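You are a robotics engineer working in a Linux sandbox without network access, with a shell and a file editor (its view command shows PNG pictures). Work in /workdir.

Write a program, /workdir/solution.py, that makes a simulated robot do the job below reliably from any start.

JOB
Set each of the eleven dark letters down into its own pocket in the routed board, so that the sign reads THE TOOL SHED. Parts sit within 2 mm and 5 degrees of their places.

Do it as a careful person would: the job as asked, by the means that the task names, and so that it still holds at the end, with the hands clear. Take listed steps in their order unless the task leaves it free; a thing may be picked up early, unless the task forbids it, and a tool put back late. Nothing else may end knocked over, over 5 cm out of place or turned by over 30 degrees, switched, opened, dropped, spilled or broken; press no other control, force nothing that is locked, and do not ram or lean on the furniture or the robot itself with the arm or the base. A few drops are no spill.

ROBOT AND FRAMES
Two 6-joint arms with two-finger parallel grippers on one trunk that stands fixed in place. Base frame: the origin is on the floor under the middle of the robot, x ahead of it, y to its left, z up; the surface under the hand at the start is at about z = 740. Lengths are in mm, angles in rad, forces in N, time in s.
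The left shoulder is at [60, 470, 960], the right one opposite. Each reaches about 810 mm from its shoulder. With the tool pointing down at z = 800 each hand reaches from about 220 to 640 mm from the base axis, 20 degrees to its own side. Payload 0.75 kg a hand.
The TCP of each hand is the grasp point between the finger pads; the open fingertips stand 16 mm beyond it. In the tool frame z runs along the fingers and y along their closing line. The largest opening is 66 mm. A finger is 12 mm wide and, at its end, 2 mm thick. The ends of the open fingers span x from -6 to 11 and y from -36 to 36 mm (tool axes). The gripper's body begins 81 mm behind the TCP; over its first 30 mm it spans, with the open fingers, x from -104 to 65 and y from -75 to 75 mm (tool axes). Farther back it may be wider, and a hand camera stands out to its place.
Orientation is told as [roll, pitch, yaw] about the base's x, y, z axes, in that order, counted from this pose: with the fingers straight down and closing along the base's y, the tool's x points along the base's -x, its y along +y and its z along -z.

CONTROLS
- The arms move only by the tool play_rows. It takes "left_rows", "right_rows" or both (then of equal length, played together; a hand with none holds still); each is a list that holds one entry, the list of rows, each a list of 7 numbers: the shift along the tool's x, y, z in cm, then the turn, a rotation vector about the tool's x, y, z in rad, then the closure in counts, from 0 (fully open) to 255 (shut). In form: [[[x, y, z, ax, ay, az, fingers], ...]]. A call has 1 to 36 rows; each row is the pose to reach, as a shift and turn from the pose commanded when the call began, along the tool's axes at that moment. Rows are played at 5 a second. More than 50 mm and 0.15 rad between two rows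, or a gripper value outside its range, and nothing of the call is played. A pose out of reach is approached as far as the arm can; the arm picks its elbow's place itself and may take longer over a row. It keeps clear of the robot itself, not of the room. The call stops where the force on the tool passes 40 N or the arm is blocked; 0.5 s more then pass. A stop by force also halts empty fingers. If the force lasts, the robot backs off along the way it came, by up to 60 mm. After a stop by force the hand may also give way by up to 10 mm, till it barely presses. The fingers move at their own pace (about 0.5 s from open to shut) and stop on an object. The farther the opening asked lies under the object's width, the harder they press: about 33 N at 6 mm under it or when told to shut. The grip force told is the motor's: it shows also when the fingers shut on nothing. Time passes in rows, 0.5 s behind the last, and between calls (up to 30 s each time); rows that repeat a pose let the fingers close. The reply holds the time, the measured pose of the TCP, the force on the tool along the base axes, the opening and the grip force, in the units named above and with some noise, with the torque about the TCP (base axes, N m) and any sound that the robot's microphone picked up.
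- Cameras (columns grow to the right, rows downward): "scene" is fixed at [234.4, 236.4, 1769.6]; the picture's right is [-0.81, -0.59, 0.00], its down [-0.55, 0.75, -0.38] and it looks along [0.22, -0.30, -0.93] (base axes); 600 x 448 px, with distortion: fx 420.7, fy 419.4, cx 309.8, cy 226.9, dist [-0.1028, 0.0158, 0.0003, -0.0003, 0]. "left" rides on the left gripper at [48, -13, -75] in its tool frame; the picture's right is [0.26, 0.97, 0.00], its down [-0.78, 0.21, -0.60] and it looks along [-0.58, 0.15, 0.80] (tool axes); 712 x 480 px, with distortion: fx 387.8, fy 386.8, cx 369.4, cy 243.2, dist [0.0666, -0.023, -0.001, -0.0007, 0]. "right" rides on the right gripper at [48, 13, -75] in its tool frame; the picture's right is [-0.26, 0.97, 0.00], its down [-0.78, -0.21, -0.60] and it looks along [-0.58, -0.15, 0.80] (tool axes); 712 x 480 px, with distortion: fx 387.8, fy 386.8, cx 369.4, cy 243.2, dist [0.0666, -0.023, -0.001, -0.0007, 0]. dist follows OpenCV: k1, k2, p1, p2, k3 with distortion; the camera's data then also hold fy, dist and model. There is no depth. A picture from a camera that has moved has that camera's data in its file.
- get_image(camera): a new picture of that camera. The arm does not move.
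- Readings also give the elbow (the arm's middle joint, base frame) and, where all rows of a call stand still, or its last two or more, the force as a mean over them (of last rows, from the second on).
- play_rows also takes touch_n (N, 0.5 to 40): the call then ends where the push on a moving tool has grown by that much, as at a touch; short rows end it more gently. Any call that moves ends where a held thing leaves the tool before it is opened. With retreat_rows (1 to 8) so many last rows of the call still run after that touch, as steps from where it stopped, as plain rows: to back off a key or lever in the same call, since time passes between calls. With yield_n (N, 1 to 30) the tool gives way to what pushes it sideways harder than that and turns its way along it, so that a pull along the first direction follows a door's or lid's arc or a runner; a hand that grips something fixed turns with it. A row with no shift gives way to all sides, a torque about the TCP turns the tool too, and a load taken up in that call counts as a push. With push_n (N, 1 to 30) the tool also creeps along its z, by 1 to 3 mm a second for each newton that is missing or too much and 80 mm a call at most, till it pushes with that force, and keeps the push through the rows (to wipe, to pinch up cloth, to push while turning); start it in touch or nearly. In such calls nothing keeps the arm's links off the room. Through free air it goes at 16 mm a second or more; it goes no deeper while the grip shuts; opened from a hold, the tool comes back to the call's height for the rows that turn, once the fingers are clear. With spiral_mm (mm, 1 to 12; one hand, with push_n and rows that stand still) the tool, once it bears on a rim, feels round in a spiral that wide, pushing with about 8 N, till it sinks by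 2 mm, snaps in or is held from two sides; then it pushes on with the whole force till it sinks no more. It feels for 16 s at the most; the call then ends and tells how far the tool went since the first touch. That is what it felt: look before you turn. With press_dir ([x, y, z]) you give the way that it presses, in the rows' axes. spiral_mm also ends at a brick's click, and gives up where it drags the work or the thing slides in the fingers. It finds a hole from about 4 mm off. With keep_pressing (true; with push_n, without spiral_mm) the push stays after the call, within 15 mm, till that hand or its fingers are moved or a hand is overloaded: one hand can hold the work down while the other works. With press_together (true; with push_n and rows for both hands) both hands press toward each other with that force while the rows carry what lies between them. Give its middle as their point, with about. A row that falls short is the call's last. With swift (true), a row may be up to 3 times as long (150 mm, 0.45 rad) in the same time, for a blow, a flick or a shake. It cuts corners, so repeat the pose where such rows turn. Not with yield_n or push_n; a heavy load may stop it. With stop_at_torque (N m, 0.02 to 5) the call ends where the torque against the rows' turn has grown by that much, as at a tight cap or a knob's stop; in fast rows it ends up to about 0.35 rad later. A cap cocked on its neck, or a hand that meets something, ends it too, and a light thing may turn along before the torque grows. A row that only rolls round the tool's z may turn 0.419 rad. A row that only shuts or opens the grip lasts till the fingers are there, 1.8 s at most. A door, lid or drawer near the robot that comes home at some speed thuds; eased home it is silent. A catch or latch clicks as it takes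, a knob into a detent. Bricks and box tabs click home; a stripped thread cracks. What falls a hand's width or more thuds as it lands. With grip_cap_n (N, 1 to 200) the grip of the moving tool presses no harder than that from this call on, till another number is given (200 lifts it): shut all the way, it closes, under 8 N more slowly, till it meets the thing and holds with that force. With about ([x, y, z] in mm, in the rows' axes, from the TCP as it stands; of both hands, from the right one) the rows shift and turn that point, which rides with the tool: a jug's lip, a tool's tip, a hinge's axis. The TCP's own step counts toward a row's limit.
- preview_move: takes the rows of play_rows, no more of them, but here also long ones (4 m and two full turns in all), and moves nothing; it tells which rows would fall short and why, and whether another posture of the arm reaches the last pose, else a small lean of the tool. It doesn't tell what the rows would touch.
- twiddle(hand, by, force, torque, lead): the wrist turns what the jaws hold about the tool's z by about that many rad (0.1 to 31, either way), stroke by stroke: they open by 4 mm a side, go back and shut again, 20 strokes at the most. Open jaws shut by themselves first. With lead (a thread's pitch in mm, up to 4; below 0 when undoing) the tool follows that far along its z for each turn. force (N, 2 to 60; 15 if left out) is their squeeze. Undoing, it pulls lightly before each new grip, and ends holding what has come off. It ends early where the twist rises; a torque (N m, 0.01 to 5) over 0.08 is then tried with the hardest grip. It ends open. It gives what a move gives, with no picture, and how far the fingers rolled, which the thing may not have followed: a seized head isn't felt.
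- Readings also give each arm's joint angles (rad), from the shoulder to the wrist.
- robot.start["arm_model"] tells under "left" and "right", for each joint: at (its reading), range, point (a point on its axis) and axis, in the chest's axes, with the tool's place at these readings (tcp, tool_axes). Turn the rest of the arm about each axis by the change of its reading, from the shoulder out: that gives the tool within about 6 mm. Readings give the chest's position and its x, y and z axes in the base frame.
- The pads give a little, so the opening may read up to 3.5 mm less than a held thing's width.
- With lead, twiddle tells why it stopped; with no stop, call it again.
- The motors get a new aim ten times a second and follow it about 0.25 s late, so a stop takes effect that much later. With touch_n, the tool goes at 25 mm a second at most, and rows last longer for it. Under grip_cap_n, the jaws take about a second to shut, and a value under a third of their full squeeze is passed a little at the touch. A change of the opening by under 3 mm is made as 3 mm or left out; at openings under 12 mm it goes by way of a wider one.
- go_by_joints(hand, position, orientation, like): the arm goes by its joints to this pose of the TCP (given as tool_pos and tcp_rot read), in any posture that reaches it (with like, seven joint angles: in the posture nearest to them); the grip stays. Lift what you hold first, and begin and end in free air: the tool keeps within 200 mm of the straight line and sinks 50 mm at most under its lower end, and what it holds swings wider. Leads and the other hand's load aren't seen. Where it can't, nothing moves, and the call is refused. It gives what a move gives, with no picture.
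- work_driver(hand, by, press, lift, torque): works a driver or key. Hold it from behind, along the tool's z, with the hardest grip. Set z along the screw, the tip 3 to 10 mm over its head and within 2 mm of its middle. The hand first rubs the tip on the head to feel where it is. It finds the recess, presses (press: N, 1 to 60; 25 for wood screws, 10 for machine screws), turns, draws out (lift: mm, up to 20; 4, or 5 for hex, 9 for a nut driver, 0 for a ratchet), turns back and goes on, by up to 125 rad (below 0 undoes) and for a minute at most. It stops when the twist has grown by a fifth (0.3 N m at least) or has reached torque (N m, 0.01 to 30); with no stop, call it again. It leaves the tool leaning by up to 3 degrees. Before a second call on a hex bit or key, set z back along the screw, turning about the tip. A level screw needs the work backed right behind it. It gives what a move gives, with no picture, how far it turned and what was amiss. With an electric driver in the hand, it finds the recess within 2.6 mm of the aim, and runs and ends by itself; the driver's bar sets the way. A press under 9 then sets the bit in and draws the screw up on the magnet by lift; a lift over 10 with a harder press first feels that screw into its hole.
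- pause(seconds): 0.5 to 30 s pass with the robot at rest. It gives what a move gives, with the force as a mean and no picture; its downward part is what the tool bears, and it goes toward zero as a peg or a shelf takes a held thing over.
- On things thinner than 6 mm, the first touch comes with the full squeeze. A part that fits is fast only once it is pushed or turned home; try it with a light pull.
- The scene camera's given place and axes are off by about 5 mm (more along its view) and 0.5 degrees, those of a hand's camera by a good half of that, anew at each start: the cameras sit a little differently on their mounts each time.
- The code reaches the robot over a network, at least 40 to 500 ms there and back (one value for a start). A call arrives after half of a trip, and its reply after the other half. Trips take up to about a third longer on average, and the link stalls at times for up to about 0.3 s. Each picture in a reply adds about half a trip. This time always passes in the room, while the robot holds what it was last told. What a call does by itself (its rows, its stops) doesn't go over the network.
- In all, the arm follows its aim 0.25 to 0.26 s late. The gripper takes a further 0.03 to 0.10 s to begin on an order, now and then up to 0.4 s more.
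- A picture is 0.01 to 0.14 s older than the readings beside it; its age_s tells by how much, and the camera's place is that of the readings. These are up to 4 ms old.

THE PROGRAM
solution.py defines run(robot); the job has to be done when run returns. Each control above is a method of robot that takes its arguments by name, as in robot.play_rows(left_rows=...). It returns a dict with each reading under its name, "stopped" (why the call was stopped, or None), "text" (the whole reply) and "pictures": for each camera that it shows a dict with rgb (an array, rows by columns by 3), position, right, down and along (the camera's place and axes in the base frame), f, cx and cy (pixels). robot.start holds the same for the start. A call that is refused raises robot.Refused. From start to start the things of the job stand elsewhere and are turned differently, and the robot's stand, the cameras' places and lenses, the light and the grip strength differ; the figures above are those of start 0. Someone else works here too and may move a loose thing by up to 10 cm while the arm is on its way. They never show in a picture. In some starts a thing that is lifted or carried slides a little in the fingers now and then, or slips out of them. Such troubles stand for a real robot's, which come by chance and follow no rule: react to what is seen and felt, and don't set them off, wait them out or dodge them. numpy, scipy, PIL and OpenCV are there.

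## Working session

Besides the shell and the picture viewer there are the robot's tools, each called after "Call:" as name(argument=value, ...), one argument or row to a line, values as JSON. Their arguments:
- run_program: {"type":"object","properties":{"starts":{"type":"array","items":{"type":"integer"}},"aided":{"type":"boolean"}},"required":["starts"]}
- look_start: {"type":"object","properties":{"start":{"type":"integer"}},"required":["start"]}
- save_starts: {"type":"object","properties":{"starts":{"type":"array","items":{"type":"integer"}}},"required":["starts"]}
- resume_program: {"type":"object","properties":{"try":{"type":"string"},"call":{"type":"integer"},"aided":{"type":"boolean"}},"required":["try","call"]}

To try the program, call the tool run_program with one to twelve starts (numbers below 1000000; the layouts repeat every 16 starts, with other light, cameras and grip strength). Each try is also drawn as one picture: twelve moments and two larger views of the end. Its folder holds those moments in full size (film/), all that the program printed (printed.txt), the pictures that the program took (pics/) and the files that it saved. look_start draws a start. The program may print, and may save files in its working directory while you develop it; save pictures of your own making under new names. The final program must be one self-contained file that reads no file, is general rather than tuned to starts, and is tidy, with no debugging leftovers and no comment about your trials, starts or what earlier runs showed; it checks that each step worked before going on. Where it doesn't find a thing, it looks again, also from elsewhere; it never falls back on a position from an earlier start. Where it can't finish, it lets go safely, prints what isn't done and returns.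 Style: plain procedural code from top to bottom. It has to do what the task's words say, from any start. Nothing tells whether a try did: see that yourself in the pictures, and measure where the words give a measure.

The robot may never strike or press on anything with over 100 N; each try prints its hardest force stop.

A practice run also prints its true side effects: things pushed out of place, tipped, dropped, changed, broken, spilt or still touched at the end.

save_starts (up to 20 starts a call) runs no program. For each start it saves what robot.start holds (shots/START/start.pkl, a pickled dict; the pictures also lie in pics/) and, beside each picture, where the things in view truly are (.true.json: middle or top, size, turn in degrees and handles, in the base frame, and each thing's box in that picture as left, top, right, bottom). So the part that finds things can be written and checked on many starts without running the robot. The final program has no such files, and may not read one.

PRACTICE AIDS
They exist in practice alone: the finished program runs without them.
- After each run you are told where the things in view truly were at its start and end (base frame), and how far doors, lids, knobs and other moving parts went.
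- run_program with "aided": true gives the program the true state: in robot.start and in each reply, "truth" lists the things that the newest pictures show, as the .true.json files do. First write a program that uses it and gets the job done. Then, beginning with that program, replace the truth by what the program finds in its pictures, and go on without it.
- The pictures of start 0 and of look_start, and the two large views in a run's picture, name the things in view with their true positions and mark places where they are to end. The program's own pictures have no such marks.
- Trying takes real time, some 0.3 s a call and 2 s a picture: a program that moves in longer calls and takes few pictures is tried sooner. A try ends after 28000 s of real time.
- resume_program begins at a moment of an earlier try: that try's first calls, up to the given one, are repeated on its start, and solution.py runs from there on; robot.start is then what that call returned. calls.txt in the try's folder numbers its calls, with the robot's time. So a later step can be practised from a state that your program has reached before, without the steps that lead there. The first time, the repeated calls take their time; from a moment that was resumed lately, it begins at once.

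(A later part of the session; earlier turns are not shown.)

Call:
run_program(
  starts=[16,17,18,19,21,22,23,24],
  aided=true,
)

```text
start 16: the program ran to its end; ended at 688 s after 444 calls; force stops 0; side effects: none; picture: runs/017_start16/film.png
truly, at the start (base frame, mm): t-shaped letter middle [554.0, -267.0, 749.0], turned -52.0 degrees; h-shaped letter middle [360.0, 254.0, 749.0], turned -86.0 degrees; e-shaped letter middle [484.0, -362.0, 749.0], turned 14.0 degrees; t-shaped letter middle [429.0, 285.0, 749.0], turned -158.0 degrees; o-shaped letter middle [619.0, 289.0, 749.0], turned -77.0 degrees; o-shaped letter middle [715.0, -327.0, 749.0], turned -73.0 degrees; l-shaped letter middle [453.0, 352.0, 749.0], turned 67.0 degrees; s-shaped letter middle [329.0, -170.0, 749.0], turned -34.0 degrees; h-shaped letter middle [580.0, -363.0, 749.0], turned -2.0 degrees; e-shaped letter middle [542.0, 246.0, 749.0], turned -109.0 degrees; d-shaped letter middle [699.0, -192.0, 749.0], turned -140.0 degrees; routed sign board middle [495.0, 0.0, 749.0], turned -90.0 degrees
truly, at the end (base frame, mm): t-shaped letter middle [530.0, -12.0, 761.0], turned -91.0 degrees; h-shaped letter middle [531.0, 98.0, 761.0], turned 90.0 degrees; e-shaped letter middle [459.0, -22.0, 761.0], turned -90.0 degrees; t-shaped letter middle [531.0, 142.0, 761.0], turned -90.0 degrees; o-shaped letter middle [531.0, -56.0, 761.0], turned -90.0 degrees; l-shaped letter middle [531.0, -144.0, 761.0], turned -90.0 degrees; s-shaped letter middle [459.0, 65.0, 761.0], turned -90.0 degrees; h-shaped letter middle [458.0, 21.0, 761.0], turned -90.0 degrees; e-shaped letter middle [530.0, 55.0, 761.0], turned -90.0 degrees; d-shaped letter middle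 [458.0, -66.0, 761.0], turned -90.0 degrees; radio module middle [463.0, 537.0, 758.0], turned -90.0 degrees; motor driver middle [517.0, 537.0, 760.0], turned -90.0 degrees

start 17: the program ran to its end; ended at 568 s after 401 calls; force stops 0; side effects: none; picture: runs/017_start17/film.png
truly, at the start (base frame, mm): t-shaped letter middle [533.0, -281.0, 749.0], turned -85.0 degrees; h-shaped letter middle [407.0, 276.0, 749.0], turned -135.0 degrees; e-shaped letter middle [457.0, -379.0, 749.0], turned -27.0 degrees; t-shaped letter middle [490.0, 353.0, 749.0], turned 172.0 degrees; o-shaped letter middle [664.0, 285.0, 749.0], turned -42.0 degrees; o-shaped letter middle [682.0, -369.0, 749.0], turned -135.0 degrees; l-shaped letter middle [397.0, 383.0, 749.0], turned 100.0 degrees; s-shaped letter middle [454.0, -278.0, 749.0], turned -84.0 degrees; h-shaped letter middle [567.0, -373.0, 749.0], turned 32.0 degrees; e-shaped letter middle [552.0, 256.0, 749.0], turned -123.0 degrees; d-shaped letter middle [612.0, -273.0, 749.0], turned -154.0 degrees; routed sign board middle [495.0, 0.0, 749.0], turned -90.0 degrees; leaflet middle [791.0, -67.0, 873.0], turned -95.0 degrees
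truly, at the end (base frame, mm): t-shaped letter middle [530.0, -12.0, 761.0], turned -90.0 degrees; h-shaped letter middle [530.0, 99.0, 761.0], turned 90.0 degrees; e-shaped letter middle [459.0, -22.0, 761.0], turned -90.0 degrees; t-shaped letter middle [531.0, 142.0, 761.0], turned -90.0 degrees; o-shaped letter middle [530.0, -99.0, 761.0], turned -90.0 degrees; o-shaped letter middle [531.0, -55.0, 761.0], turned -91.0 degrees; l-shaped letter middle [531.0, -143.0, 761.0], turned -90.0 degrees; s-shaped letter middle [459.0, 65.0, 761.0], turned -90.0 degrees; h-shaped letter middle [459.0, 21.0, 761.0], turned 90.0 degrees; e-shaped letter middle [531.0, 55.0, 761.0], turned -90.0 degrees; d-shaped letter middle [458.0, -67.0, 761.0], turned -90.0 degrees; radio module middle [463.0, 537.0, 758.0], turned -90.0 degrees; motor driver middle [463.0, 582.0, 760.0], turned -90.0 degrees; motor driver middle [517.0, 537.0, 760.0], turned -90.0 degrees; motor driver middle [517.0, 582.0, 760.0], turned -90.0 degrees; motor driver middle [463.0, 627.0, 760.0], turned -90.0 degrees

start 18: the program ran to its end; ended at 15 s after 10 calls; force stops 0; side effects: none; picture: runs/017_start18/film.png
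truly, at the start (base frame, mm): t-shaped letter middle [434.0, -250.0, 749.0], turned -69.0 degrees; h-shaped letter middle [377.0, 279.0, 749.0], turned -113.0 degrees; e-shaped letter middle [346.0, -312.0, 749.0], turned 20.0 degrees; t-shaped letter middle [463.0, 288.0, 749.0], turned -168.0 degrees; o-shaped letter middle [624.0, 308.0, 749.0], turned -97.0 degrees; o-shaped letter middle [649.0, -361.0, 749.0], turned -106.0 degrees; l-shaped letter middle [447.0, 359.0, 749.0], turned 85.0 degrees; s-shaped letter middle [345.0, -200.0, 749.0], turned -49.0 degrees; h-shaped letter middle [614.0, -297.0, 749.0], turned -5.0 degrees; e-shaped letter middle [547.0, 270.0, 749.0], turned -97.0 degrees; d-shaped letter middle [709.0, -254.0, 749.0], turned -141.0 degrees; routed sign board middle [495.0, 0.0, 749.0], turned -90.0 degrees
truly, at the end (base frame, mm): t-shaped letter middle [434.0, -250.0, 749.0], turned -69.0 degrees; h-shaped letter middle [377.0, 279.0, 749.0], turned -113.0 degrees; e-shaped letter middle [346.0, -312.0, 749.0], turned 20.0 degrees; t-shaped letter middle [463.0, 288.0, 749.0], turned -168.0 degrees; o-shaped letter middle [624.0, 308.0, 749.0], turned -97.0 degrees; o-shaped letter middle [649.0, -361.0, 749.0], turned -106.0 degrees; l-shaped letter middle [447.0, 359.0, 749.0], turned 85.0 degrees; s-shaped letter middle [345.0, -200.0, 749.0], turned -49.0 degrees; h-shaped letter middle [614.0, -297.0, 749.0], turned -5.0 degrees; e-shaped letter middle [547.0, 270.0, 749.0], turned -97.0 degrees; d-shaped letter middle [709.0, -254.0, 749.0], turned -141.0 degrees

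start 19: the program ran to its end; ended at 940 s after 523 calls; force stops 0; side effects: none; picture: runs/017_start19/film.png
truly, at the start (base frame, mm): t-shaped letter middle [530.0, -295.0, 749.0], turned -87.0 degrees; h-shaped letter middle [371.0, 287.0, 749.0], turned -110.0 degrees; e-shaped letter middle [374.0, -278.0, 749.0], turned -24.0 degrees; t-shaped letter middle [490.0, 376.0, 749.0], turned 147.0 degrees; o-shaped letter middle [625.0, 288.0, 749.0], turned -59.0 degrees; o-shaped letter middle [625.0, -261.0, 749.0], turned -99.0 degrees; l-shaped letter middle [452.0, 293.0, 749.0], turned 104.0 degrees; s-shaped letter middle [463.0, -264.0, 749.0], turned -81.0 degrees; h-shaped letter middle [655.0, -327.0, 749.0], turned -12.0 degrees; e-shaped letter middle [554.0, 269.0, 749.0], turned -106.0 degrees; d-shaped letter middle [696.0, -240.0, 749.0], turned -159.0 degrees; routed sign board middle [495.0, 0.0, 749.0], turned -90.0 degrees
truly, at the end (base frame, mm): t-shaped letter middle [531.0, -11.0, 761.0], turned -90.0 degrees; h-shaped letter middle [530.0, 99.0, 761.0], turned 90.0 degrees; e-shaped letter middle [458.0, -23.0, 761.0], turned -90.0 degrees; t-shaped letter middle [531.0, 142.0, 761.0], turned -90.0 degrees; o-shaped letter middle [530.0, -100.0, 761.0], turned -91.0 degrees; o-shaped letter middle [531.0, -55.0, 761.0], turned -90.0 degrees; l-shaped letter middle [531.0, -144.0, 761.0], turned -90.0 degrees; s-shaped letter middle [459.0, 65.0, 761.0], turned -90.0 degrees; h-shaped letter middle [458.0, 21.0, 761.0], turned 90.0 degrees; e-shaped letter middle [531.0, 54.0, 761.0], turned -90.0 degrees; d-shaped letter middle [459.0, -66.0, 761.0], turned -90.0 degrees; radio module middle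 [463.0, 537.0, 758.0], turned -90.0 degrees; motor driver middle [463.0, 582.0, 760.0], turned -90.0 degrees; motor driver middle [517.0, 537.0, 760.0], turned -90.0 degrees; motor driver middle [517.0, 582.0, 760.0], turned -90.0 degrees; motor driver middle [463.0, 627.0, 760.0], turned -90.0 degrees

start 21: the program ran to its end; ended at 920 s after 635 calls; force stops 0; side effects: none; picture: runs/017_start21/film.png
truly, at the start (base frame, mm): t-shaped letter middle [507.0, -319.0, 749.0], turned -70.0 degrees; h-shaped letter middle [444.0, 279.0, 749.0], turned -85.0 degrees; e-shaped letter middle [369.0, -334.0, 749.0], turned -10.0 degrees; t-shaped letter middle [614.0, 321.0, 749.0], turned 168.0 degrees; o-shaped letter middle [684.0, 280.0, 749.0], turned -40.0 degrees; o-shaped letter middle [760.0, -297.0, 749.0], turned -101.0 degrees; l-shaped letter middle [386.0, 337.0, 749.0], turned 99.0 degrees; s-shaped letter middle [330.0, -153.0, 749.0], turned -18.0 degrees; h-shaped letter middle [582.0, -365.0, 749.0], turned 38.0 degrees; e-shaped letter middle [540.0, 257.0, 749.0], turned -110.0 degrees; d-shaped letter middle [671.0, -284.0, 749.0], turned 176.0 degrees; routed sign board middle [495.0, 0.0, 749.0], turned -90.0 degrees
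truly, at the end (base frame, mm): t-shaped letter middle [530.0, -12.0, 761.0], turned -90.0 degrees; h-shaped letter middle [530.0, 99.0, 761.0], turned 90.0 degrees; e-shaped letter middle [458.0, -23.0, 761.0], turned -90.0 degrees; t-shaped letter middle [530.0, 143.0, 761.0], turned -90.0 degrees; o-shaped letter middle [530.0, -56.0, 761.0], turned 90.0 degrees; o-shaped letter middle [530.0, -99.0, 761.0], turned 90.0 degrees; l-shaped letter middle [530.0, -144.0, 761.0], turned -90.0 degrees; s-shaped letter middle [458.0, 65.0, 761.0], turned -90.0 degrees; h-shaped letter middle [458.0, 21.0, 761.0], turned 90.0 degrees; e-shaped letter middle [531.0, 55.0, 761.0], turned -90.0 degrees; d-shaped letter middle [459.0, -67.0, 761.0], turned -90.0 degrees; radio module middle [463.0, 538.0, 758.0], turned -90.0 degrees; motor driver middle [463.0, 582.0, 760.0], turned -90.0 degrees; motor driver middle [517.0, 538.0, 760.0], turned -90.0 degrees; motor driver middle [517.0, 583.0, 760.0], turned -90.0 degrees; motor driver middle [463.0, 628.0, 760.0], turned -90.0 degrees

start 22: the program ran to its end; ended at 788 s after 501 calls; force stops 0; side effects: none; picture: runs/017_start22/film.png
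truly, at the start (base frame, mm): t-shaped letter middle [550.0, -270.0, 749.0], turned -72.0 degrees; h-shaped letter middle [427.0, 280.0, 749.0], turned -89.0 degrees; e-shaped letter middle [475.0, -372.0, 749.0], turned -13.0 degrees; t-shaped letter middle [666.0, 352.0, 749.0], turned 150.0 degrees; o-shaped letter middle [625.0, 289.0, 749.0], turned -88.0 degrees; o-shaped letter middle [706.0, -310.0, 749.0], turned -61.0 degrees; l-shaped letter middle [349.0, 246.0, 749.0], turned 116.0 degrees; s-shaped letter middle [476.0, -269.0, 749.0], turned -46.0 degrees; h-shaped letter middle [563.0, -358.0, 749.0], turned 21.0 degrees; e-shaped letter middle [542.0, 269.0, 749.0], turned -90.0 degrees; d-shaped letter middle [619.0, -281.0, 749.0], turned -153.0 degrees; routed sign board middle [495.0, 0.0, 749.0], turned -90.0 degrees
truly, at the end (base frame, mm): t-shaped letter middle [531.0, -11.0, 761.0], turned -90.0 degrees; h-shaped letter middle [531.0, 98.0, 761.0], turned 90.0 degrees; e-shaped letter middle [459.0, -22.0, 761.0], turned -90.0 degrees; t-shaped letter middle [531.0, 142.0, 761.0], turned -90.0 degrees; o-shaped letter middle [531.0, -99.0, 761.0], turned -90.0 degrees; o-shaped letter middle [531.0, -55.0, 761.0], turned -91.0 degrees; l-shaped letter middle [531.0, -144.0, 761.0], turned -90.0 degrees; s-shaped letter middle [458.0, 66.0, 761.0], turned 90.0 degrees; h-shaped letter middle [459.0, 22.0, 761.0], turned 90.0 degrees; e-shaped letter middle [530.0, 55.0, 761.0], turned -90.0 degrees; d-shaped letter middle [458.0, -67.0, 761.0], turned -90.0 degrees; radio module middle [463.0, 538.0, 758.0], turned -90.0 degrees; motor driver middle [517.0, 538.0, 760.0], turned -90.0 degrees; motor driver middle [463.0, 582.0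, 760.0], turned -90.0 degrees; motor driver middle [517.0, 583.0, 760.0], turned -90.0 degrees; motor driver middle [463.0, 628.0, 760.0], turned -90.0 degrees

start 23: the program ran to its end; ended at 660 s after 413 calls; force stops 0; side effects: none; picture: runs/017_start23/film.png
truly, at the start (base frame, mm): t-shaped letter middle [576.0, -287.0, 749.0], turned -93.0 degrees; h-shaped letter middle [372.0, 253.0, 749.0], turned -74.0 degrees; e-shaped letter middle [439.0, -370.0, 749.0], turned -10.0 degrees; t-shaped letter middle [558.0, 360.0, 749.0], turned -171.0 degrees; o-shaped letter middle [640.0, 300.0, 749.0], turned -51.0 degrees; o-shaped letter middle [750.0, -306.0, 749.0], turned -92.0 degrees; l-shaped letter middle [453.0, 279.0, 749.0], turned 95.0 degrees; s-shaped letter middle [410.0, -285.0, 749.0], turned -56.0 degrees; h-shaped letter middle [596.0, -382.0, 749.0], turned -2.0 degrees; e-shaped letter middle [564.0, 258.0, 749.0], turned -87.0 degrees; d-shaped letter middle [647.0, -283.0, 749.0], turned -164.0 degrees; routed sign board middle [495.0, 0.0, 749.0], turned -90.0 degrees
truly, at the end (base frame, mm): t-shaped letter middle [530.0, -11.0, 761.0], turned -90.0 degrees; h-shaped letter middle [530.0, 98.0, 761.0], turned 90.0 degrees; e-shaped letter middle [458.0, -23.0, 761.0], turned -90.0 degrees; t-shaped letter middle [531.0, 142.0, 761.0], turned -90.0 degrees; o-shaped letter middle [531.0, -55.0, 761.0], turned 90.0 degrees; o-shaped letter middle [531.0, -100.0, 761.0], turned -89.0 degrees; l-shaped letter middle [530.0, -144.0, 761.0], turned -90.0 degrees; s-shaped letter middle [458.0, 65.0, 761.0], turned 90.0 degrees; h-shaped letter middle [458.0, 21.0, 761.0], turned -90.0 degrees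; e-shaped letter middle [531.0, 54.0, 761.0], turned -90.0 degrees; d-shaped letter middle [458.0, -67.0, 761.0], turned -90.0 degrees; radio module middle [463.0, 537.0, 758.0], turned -90.0 degrees; motor driver middle [517.0, 537.0, 760.0], turned -90.0 degrees; motor driver middle [517.0, 582.0, 760.0], turned -90.0 degrees

start 24: the program ran to its end; ended at 625 s after 337 calls; force stops 0; side effects: none; picture: runs/017_start24/film.png
truly, at the start (base frame, mm): t-shaped letter middle [556.0, -262.0, 749.0], turned -97.0 degrees; h-shaped letter middle [474.0, 276.0, 749.0], turned -68.0 degrees; e-shaped letter middle [335.0, -224.0, 749.0], turned -14.0 degrees; t-shaped letter middle [435.0, 375.0, 749.0], turned 169.0 degrees; o-shaped letter middle [625.0, 271.0, 749.0], turned -90.0 degrees; o-shaped letter middle [708.0, -347.0, 749.0], turned -58.0 degrees; l-shaped letter middle [342.0, 274.0, 749.0], turned 52.0 degrees; s-shaped letter middle [467.0, -278.0, 749.0], turned -63.0 degrees; h-shaped letter middle [631.0, -350.0, 749.0], turned 33.0 degrees; e-shaped letter middle [545.0, 257.0, 749.0], turned -116.0 degrees; d-shaped letter middle [637.0, -264.0, 749.0], turned -152.0 degrees; routed sign board middle [495.0, 0.0, 749.0], turned -90.0 degrees
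truly, at the end (base frame, mm): t-shaped letter middle [531.0, -11.0, 761.0], turned -90.0 degrees; h-shaped letter middle [530.0, 98.0, 761.0], turned 90.0 degrees; e-shaped letter middle [458.0, -22.0, 761.0], turned -90.0 degrees; t-shaped letter middle [531.0, 143.0, 761.0], turned -90.0 degrees; o-shaped letter middle [531.0, -100.0, 761.0], turned 89.0 degrees; o-shaped letter middle [531.0, -55.0, 761.0], turned -89.0 degrees; l-shaped letter middle [531.0, -144.0, 761.0], turned -90.0 degrees; s-shaped letter middle [458.0, 66.0, 761.0], turned -90.0 degrees; h-shaped letter middle [459.0, 22.0, 761.0], turned 90.0 degrees; e-shaped letter middle [531.0, 55.0, 761.0], turned -90.0 degrees; d-shaped letter middle [459.0, -66.0, 761.0], turned -90.0 degrees; radio module middle [463.0, 538.0, 758.0], turned -90.0 degrees; motor driver middle [463.0, 582.0, 760.0], turned -90.0 degrees; motor driver middle [517.0, 538.0, 760.0], turned -90.0 degrees; motor driver middle [517.0, 583.0, 760.0], turned -90.0 degrees; terminal block middle [517.0, 628.0, 759.0], turned -90.0 degrees
```

```bash
cd /workdir && cat > dev/summ.sh <<'EOF'
#!/bin/bash
# summ.sh RUNPREFIX: the odd lines of traced runs
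for d in /workdir/runs/$1*; do echo "#### $(basename $d) $(grep 'end cpu' $d/printed.txt)"; grep -E "FAILED|NO SINK|DROPPED|STOPPED|REFUSED|SOUND|UNSEEN|MULTI|SITS\?|RESYNC|GONE|KIND|Not done|CLEARING|Traceback|Error|not found|could not|lost [1-9]|None [0-9]|drift" $d/printed.txt | sed -E 's/ +/ /g; s/puzzles.*//; s/observe (left|right) \([^)]*\) [0-9.]*s/obs/' | cut -c1-${2:-150}; done
EOF
chmod +x dev/summ.sh; dev/summ.sh 017; cat runs/017_start18/printed.txt | grep .
```

```text
#### 017_start16 [444 688s] end cpu 26
[345 548s] NO SINK 20 1.0,-1.3,7.9 0.7,-0.9,7.6 0.9,-0.1,7.3 0.7,-0.3,7.4 -0.4,-0.2,8.6 -0.5,0.7,7.7 -0.3,0.9,7.7 -0.1,1.1,7.7 0.0,1.1,7.7 0.0,1.1,7.8
[365 572s] NO SINK 18 1.5,0.8,12.4 1.3,0.6,11.5 0.6,0.3,9.1 0.7,0.2,7.6 0.8,0.3,7.5 0.9,0.3,7.5 0.7,1.2,7.3 0.8,1.2,7.2 0.2,0.8,7.1 -0.0,0.3,7.0 -0.1,
[386 597s] NO SINK 19 0.5,0.6,10.0 0.6,1.1,8.3 0.7,-0.4,7.2 -0.1,0.3,8.0 0.4,1.5,7.8 0.4,1.5,7.8 0.6,1.4,7.9 0.5,1.0,7.9 -0.1,0.1,7.5 -0.4,-0.4,7.1 -0
[402 625s] BOARD UNSEEN
[404 628s] BOARD UNSEEN
[406 629s] BOARD UNSEEN
[423 656s] hold ['0.55/74', '0.54/92'] MULTI 0.71 [-1.02 -0.07 1.55] [-0.23 -2.2 0.33] TRUE d d[-1.9 -0.6 2.3] y-90.0 t0
#### 017_start17 [401 568s] end cpu 22
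[149 226s] NO SINK 20 2.4,1.6,14.6 -0.6,-0.8,6.8 -0.5,-0.6,6.8 -0.6,0.1,6.4 -0.4,0.6,7.7 1.8,0.2,7.2 2.1,0.7,7.2 2.1,0.6,7.0 1.7,0.3,6.9 -1.4,-1.0,4.0
[189 275s] NO SINK 16 -0.1,0.6,9.0 0.4,0.6,6.2 0.4,0.7,6.1 0.5,0.7,6.1 0.4,0.7,6.1 0.3,0.7,6.1 0.3,0.6,6.1 0.2,0.4,6.1 0.1,0.3,6.1 -0.5,-0.1,6.1 -0.5,
[301 435s] NO SINK 19 2.1,2.0,12.0 0.1,-0.6,9.1 -0.0,-0.7,6.7 0.5,-0.4,7.2 1.9,2.2,7.4 1.9,1.7,6.9 1.3,1.4,7.1 -0.0,0.2,6.3 -0.2,0.0,6.2 -0.3,0.0,6.2 
[323 459s] NO SINK 20 1.7,3.9,16.8 0.1,0.9,9.7 -0.7,-1.4,6.7 1.4,0.2,10.0 -1.2,-0.2,6.6 1.1,1.9,7.2 1.6,2.3,6.9 1.1,1.8,6.9 -0.5,-1.2,4.0 -0.4,-1.1,4.
[400 564s] drift [0.88 1.16 1.46] [-0.26 0.35 -0.21]
#### 017_start18 [10 14s] end cpu 2
REFUSED play_rows row 1 steps farther than a row can; nothing moved
Not done: the T in pocket 1 of 11.
Not done: the H in pocket 2 of 11.
Not done: the E in pocket 3 of 11.
Not done: the T in pocket 4 of 11.
Not done: the O in pocket 5 of 11.
Not done: the O in pocket 6 of 11.
Not done: the L in pocket 7 of 11.
Not done: the S in pocket 8 of 11.
Not done: the H in pocket 9 of 11.
Not done: the E in pocket 10 of 11.
Not done: the D in pocket 11 of 11.
#### 017_start19 [523 939s] end cpu 30
[78 171s] obs +T(582.2 339.2 749.1 y147 t0.1) s2.4 TRUE t d[-0.2 -0.2 -0.1] y147.0 t0; GONE T(497.7 370.4 749.1 y148 t0.1) 
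[78 171s] PICK FAILED gap 66.1 grip 0.0
[133 276s] SITS? E 0.53 slant 5 TRUE e d[ 1. -1. 0.] y-90.0 t0
[157 318s] drift [0.15 0.13 1.65] [ 0.06 -0.22 -0.03]
[216 432s] NO SINK 18 1.3,0.8,12.5 0.6,0.2,7.0 0.2,0.2,10.0 0.7,0.3,6.9 0.6,0.3,6.9 0.6,0.3,6.9 0.6,0.4,7.0 0.7,0.5,7.0 0.5,0.5,7.0 0.4,0.7,7.0 0.2,0.
[301 587s] drift [ 0.1 0.3 -1.56] [-0.3 0.01 -0.01]
[357 677s] NO SINK 20 0.4,0.8,10.0 2.3,1.3,10.0 -0.6,-2.0,7.1 -1.4,-1.8,6.7 -0.3,-0.3,8.7 0.7,0.6,4.4 1.2,1.8,4.5 1.4,2.2,4.6 1.5,2.2,4.5 -0.2,0.6,3.9
[379 708s] NO SINK 20 2.4,2.3,13.1 -1.1,-0.5,6.8 -1.9,0.5,7.0 -0.5,0.6,8.9 1.2,0.8,9.5 0.2,-0.5,5.1 0.3,-0.5,5.1 0.4,-0.4,5.1 0.4,-0.3,5.1 0.4,-0.4,5.
[398 736s] NO SINK 17 -0.8,0.2,11.0 -0.1,-0.4,8.1 0.7,0.4,5.0 1.9,1.4,4.6 2.4,1.7,4.5 2.5,1.7,4.5 1.4,1.0,4.8 0.5,0.2,4.7 0.5,0.1,4.7 0.5,0.1,4.6 0.5,
[417 766s] BOARD UNSEEN
[419 769s] BOARD UNSEEN
[421 772s] BOARD UNSEEN
[436 801s] hold ['0.54/86', '0.56/86'] MULTI 0.66 [-0.72 0.01 1.1 ] [ 0.79 -1.22 0.46] TRUE d d[-1.3 -1. 1.6] y-90.0 t0
[455 829s] NO SINK 19 -0.7,-0.4,7.9 0.6,0.8,10.0 -0.3,-0.4,7.0 -0.1,-0.3,7.0 0.3,0.5,4.9 0.5,0.6,4.4 0.5,0.6,4.4 0.7,0.6,4.4 0.5,0.5,4.4 0.4,0.4,4.4 -
[476 859s] NO SINK 19 1.2,1.6,12.4 0.7,0.2,9.2 -0.4,-0.7,8.4 -0.2,-0.4,8.8 0.4,0.8,4.8 0.3,1.1,4.2 0.0,0.9,4.3 0.0,0.8,4.3 -0.2,0.3,4.0 -0.3,0.0,4.0 -
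[478 861s] hold ['0.47/84', '0.60/103'] MULTI 0.73 [-0.3 0.01 -0.48] [-0.01 -3.31 -0.02] TRUE d d[-1.7 -1.1 0.8] y-90.0 t2
[495 887s] NO SINK 17 -1.1,0.9,9.1 -0.0,0.4,8.1 0.8,0.9,4.7 0.8,0.9,4.4 0.6,0.7,4.2 0.5,0.6,4.1 0.0,0.4,3.9 -0.1,0.3,3.9 -0.2,0.1,3.8 -0.2,0.1,3.9 -0.
[518 925s] drift [0.82 0.9 0.93] [ 0.13 0.09 -0.11]
#### 017_start21 [635 920s] end cpu 32
[96 162s] NO SINK 16 0.3,0.3,9.1 -0.2,0.3,6.0 -0.1,0.2,5.9 0.1,0.0,5.8 0.2,0.0,5.8 0.2,0.0,5.7 0.2,0.0,5.7 0.2,0.0,5.7 0.2,0.0,5.7 0.2,0.1,5.6 0.3,0.1
[118 185s] NO SINK 20 1.2,-0.1,11.1 2.7,0.0,11.0 2.0,0.3,9.9 1.7,0.2,9.4 -0.2,0.4,8.6 -1.1,0.3,5.9 -0.8,0.1,5.7 -0.3,0.3,5.2 0.0,0.3,5.1 0.4,0.0,5.3 0
[138 208s] NO SINK 18 -1.8,-0.1,10.4 0.7,0.3,8.3 0.4,0.3,7.6 0.1,0.7,4.4 1.7,-0.3,4.5 1.7,-0.3,4.4 1.7,-0.1,4.4 1.7,-0.2,4.4 1.5,-0.1,4.5 1.3,-0.0,4.5
[279 415s] NO SINK 17 1.1,1.3,10.4 0.1,-0.1,9.0 1.4,2.3,6.4 1.6,2.3,6.2 1.0,1.4,6.4 0.5,0.9,6.3 -0.5,0.3,6.0 -0.6,0.2,6.0 -0.7,-0.2,5.9 -0.7,-0.2,5.9 
[307 456s] hold ['0.35/110', '0.37/110'] MULTI 0.37 [-0.96 -0.49 0.43] [-1.28 0.31 0.7 ] TRUE o d[-0.7 0.3 0.7] y11.0 t1
[340 506s] NO SINK 19 3.0,1.6,12.5 -0.4,-1.7,6.3 -1.2,-0.3,5.9 -0.4,-0.2,7.9 1.1,1.5,6.0 2.5,2.1,5.6 2.4,1.9,5.6 0.2,-0.7,5.0 -0.3,-0.8,4.6 -0.4,-0.7,
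[359 528s] NO SINK 17 1.1,0.9,9.8 0.0,0.1,7.3 0.4,0.8,5.8 0.7,0.8,5.5 0.6,0.8,5.5 0.5,0.7,5.7 0.3,0.5,5.7 -0.4,-0.5,4.6 -0.4,-0.6,4.7 -0.4,-0.5,4.6 -0
[378 550s] NO SINK 17 -0.2,0.5,11.1 -0.2,-0.1,9.7 1.8,1.8,6.2 1.9,1.8,6.1 1.8,1.8,6.1 0.8,1.2,6.3 -0.7,-0.3,3.6 -0.7,-0.3,3.5 -0.7,-0.3,3.6 -0.7,-0.2,
[520 767s] drift [ 0.36 1.08 -1.04] [-0.6 0.11 0.32]
[540 790s] NO SINK 20 -0.2,-0.8,8.8 -0.6,-0.8,7.8 -0.8,0.4,8.7 -0.6,0.4,8.6 0.1,0.6,8.7 2.7,1.8,5.6 3.6,1.5,5.2 2.6,0.8,5.5 1.8,0.9,5.4 1.3,0.1,5.5 1.
[542 791s] drift [ 1.12 0.99 -0.22] [ 0.02 0.8 -0.1 ]
[561 813s] NO SINK 19 0.6,0.3,9.2 -0.9,-1.0,6.6 -0.5,-0.7,7.6 -0.1,0.4,9.7 1.5,2.2,6.5 1.6,2.1,6.4 1.1,1.5,6.6 -0.0,0.2,5.6 -0.0,0.2,5.3 -0.1,0.2,5.2 
[581 836s] NO SINK 18 -0.3,0.9,7.9 -1.3,-1.0,6.7 -0.2,0.2,8.3 2.1,1.5,6.4 2.2,1.5,6.3 1.6,1.2,6.3 -0.1,-0.2,5.0 -0.1,-0.2,4.7 -0.1,-0.2,4.6 -0.1,-0.2,
[598 863s] BOARD UNSEEN
[600 864s] BOARD UNSEEN
[602 866s] BOARD UNSEEN
[617 890s] hold ['0.53/85', '0.56/84'] MULTI 0.66 [-0.65 0.02 0.95] [ 0.77 -1.09 0.55] TRUE d d[-1.7 -1.3 0.8] y-90.0 t1
[629 907s] drift [1.27 1.33 0.25] [0.01 0.28 0.09]
[632 913s] BOARD UNSEEN
#### 017_start22 [501 788s] end cpu 27
[162 286s] hold ['0.54/99', '0.58/99'] MULTI 0.67 [ 0.03 0.15 -0. ] [-1.49 0.41 -0.71] TRUE o d[-0.2 0.1 -1.1] y-90.0 t0
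[182 311s] NO SINK 20 0.8,-0.4,8.4 -0.1,-1.5,7.3 -0.2,-1.4,6.6 -0.8,-0.6,7.5 -0.3,0.9,9.6 0.9,0.8,6.0 1.5,1.0,5.9 1.7,1.0,5.9 1.7,1.0,6.1 1.0,0.8,5.9 
[204 337s] NO SINK 20 1.3,-0.1,10.8 -0.1,-1.0,8.9 0.9,0.6,10.7 -0.2,0.9,9.0 -0.2,1.0,9.0 0.0,1.0,8.9 0.5,1.1,8.2 0.7,1.1,8.2 1.2,1.1,7.7 0.8,0.0,7.7 0
[267 439s] NO SINK 16 0.5,0.5,8.2 0.7,0.9,5.5 1.7,1.1,5.6 2.0,1.1,5.2 2.1,0.9,5.3 0.8,0.5,5.5 -0.6,-0.7,3.9 -0.6,-0.7,3.8 -0.7,-0.7,3.8 -0.7,-0.6,3.9 
[286 462s] NO SINK 17 0.9,-0.2,12.6 -0.1,0.1,9.4 0.5,0.8,5.9 0.7,0.8,5.7 0.6,0.9,5.7 0.7,0.9,5.7 0.8,0.8,5.7 0.9,0.7,5.7 0.9,0.8,5.6 0.8,0.7,5.8 -0.2,
[304 485s] NO SINK 16 -0.0,-0.2,9.9 0.1,0.9,5.7 0.3,0.9,5.6 0.5,1.0,5.6 0.5,1.0,5.7 0.4,0.8,5.7 0.4,0.6,5.7 0.2,0.5,5.6 0.1,0.3,5.6 -0.2,-0.2,5.4 -0.2
[398 642s] NO SINK 20 2.7,1.3,11.8 0.6,0.8,9.0 -0.8,-0.5,6.5 -0.9,-0.6,6.6 -0.3,-0.6,7.1 2.1,2.1,6.7 3.0,1.8,6.6 1.5,0.4,6.6 -0.3,-0.8,4.1 -0.4,-0.8,4
[482 760s] NO SINK 18 0.6,-0.1,10.6 -0.8,-1.5,7.6 0.2,0.4,8.9 1.1,2.0,5.3 1.1,1.9,5.3 0.9,1.8,5.4 -0.3,0.5,5.1 -0.6,0.3,5.1 -0.6,0.2,5.1 -0.6,0.2,5.1 
#### 017_start23 [413 660s] end cpu 26
[84 150s] hold ['0.48/100', '0.61/103'] MULTI 0.68 [-0.17 -0.14 4.88] [-0.26 -1.18 -0.14] TRUE h d[ 0.4 -0.3 1.4] y90.0 t0
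[111 190s] SITS? E 0.54 slant 9 TRUE e d[ 1. -1. 0.] y-90.0 t0
[259 441s] NO SINK 20 2.3,2.4,13.0 -0.9,-0.1,6.4 -0.9,-1.4,6.2 0.6,-0.9,6.6 0.5,-1.1,7.0 0.9,1.0,6.5 1.2,1.9,6.3 1.2,2.0,6.4 -0.2,0.8,6.1 -0.3,0.7,6.1
[336 556s] NO SINK 19 -0.7,-0.7,7.6 0.3,-1.3,7.1 -1.3,1.3,7.6 -0.5,-0.2,7.4 2.5,0.7,5.1 2.6,0.6,4.8 2.0,0.1,3.9 1.9,-0.1,4.0 1.7,-0.2,4.0 1.5,-0.2,4.0
[355 580s] NO SINK 17 1.6,0.3,11.9 0.5,-0.6,8.6 0.9,-0.1,5.4 1.0,0.3,5.2 1.1,0.4,5.2 1.0,0.4,5.1 0.8,0.3,5.1 0.7,0.3,5.0 0.6,0.3,5.0 0.5,0.3,5.0 0.4,0
[373 602s] NO SINK 16 -0.1,0.5,8.7 -0.4,-0.5,4.9 1.9,0.9,5.1 2.0,0.9,5.1 2.0,1.0,5.0 1.9,0.8,5.0 0.8,0.1,4.7 0.7,0.0,4.7 0.6,0.0,4.7 0.6,-0.0,4.7 0.5,
[375 605s] hold ['0.20/121', '0.23/119'] MULTI 0.81 [2. 0.13 3.77] [ 0.21 -0.3 0.32] TRUE d d[-0.3 -1.3 1.1] y-89.0 t1
[389 626s] hold ['0.53/89', '0.54/89'] MULTI 0.69 [-0.59 0.06 1.03] [ 1.3 -1.02 0.27] TRUE d d[-1.3 -0.6 0.6] y-90.0 t1
[410 654s] drift [0.85 0.94 1.13] [-0.18 0.34 -0.1 ]
#### 017_start24 [337 625s] end cpu 23
[312 583s] NO SINK 20 1.2,1.3,9.5 1.3,0.1,9.1 -1.6,-0.7,7.3 -0.6,0.2,7.7 0.3,0.7,8.3 1.4,0.8,5.0 1.9,1.5,4.7 1.9,1.5,4.7 1.1,0.5,4.7 0.7,0.1,4.7 0.7,-
[332 614s] drift [ 0.21 -1.23 7.01] [ 1.63 0.16 -0.03]
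REFUSED play_rows row 1 steps farther than a row can; nothing moved
The robot refused a move: row 1 steps farther than a row can; nothing moved
Not done: the T in pocket 1 of 11.
Not done: the H in pocket 2 of 11.
Not done: the E in pocket 3 of 11.
Not done: the T in pocket 4 of 11.
Not done: the O in pocket 5 of 11.
Not done: the O in pocket 6 of 11.
Not done: the L in pocket 7 of 11.
Not done: the S in pocket 8 of 11.
Not done: the H in pocket 9 of 11.
Not done: the E in pocket 10 of 11.
Not done: the D in pocket 11 of 11.
[10 14s] end cpu 2
```

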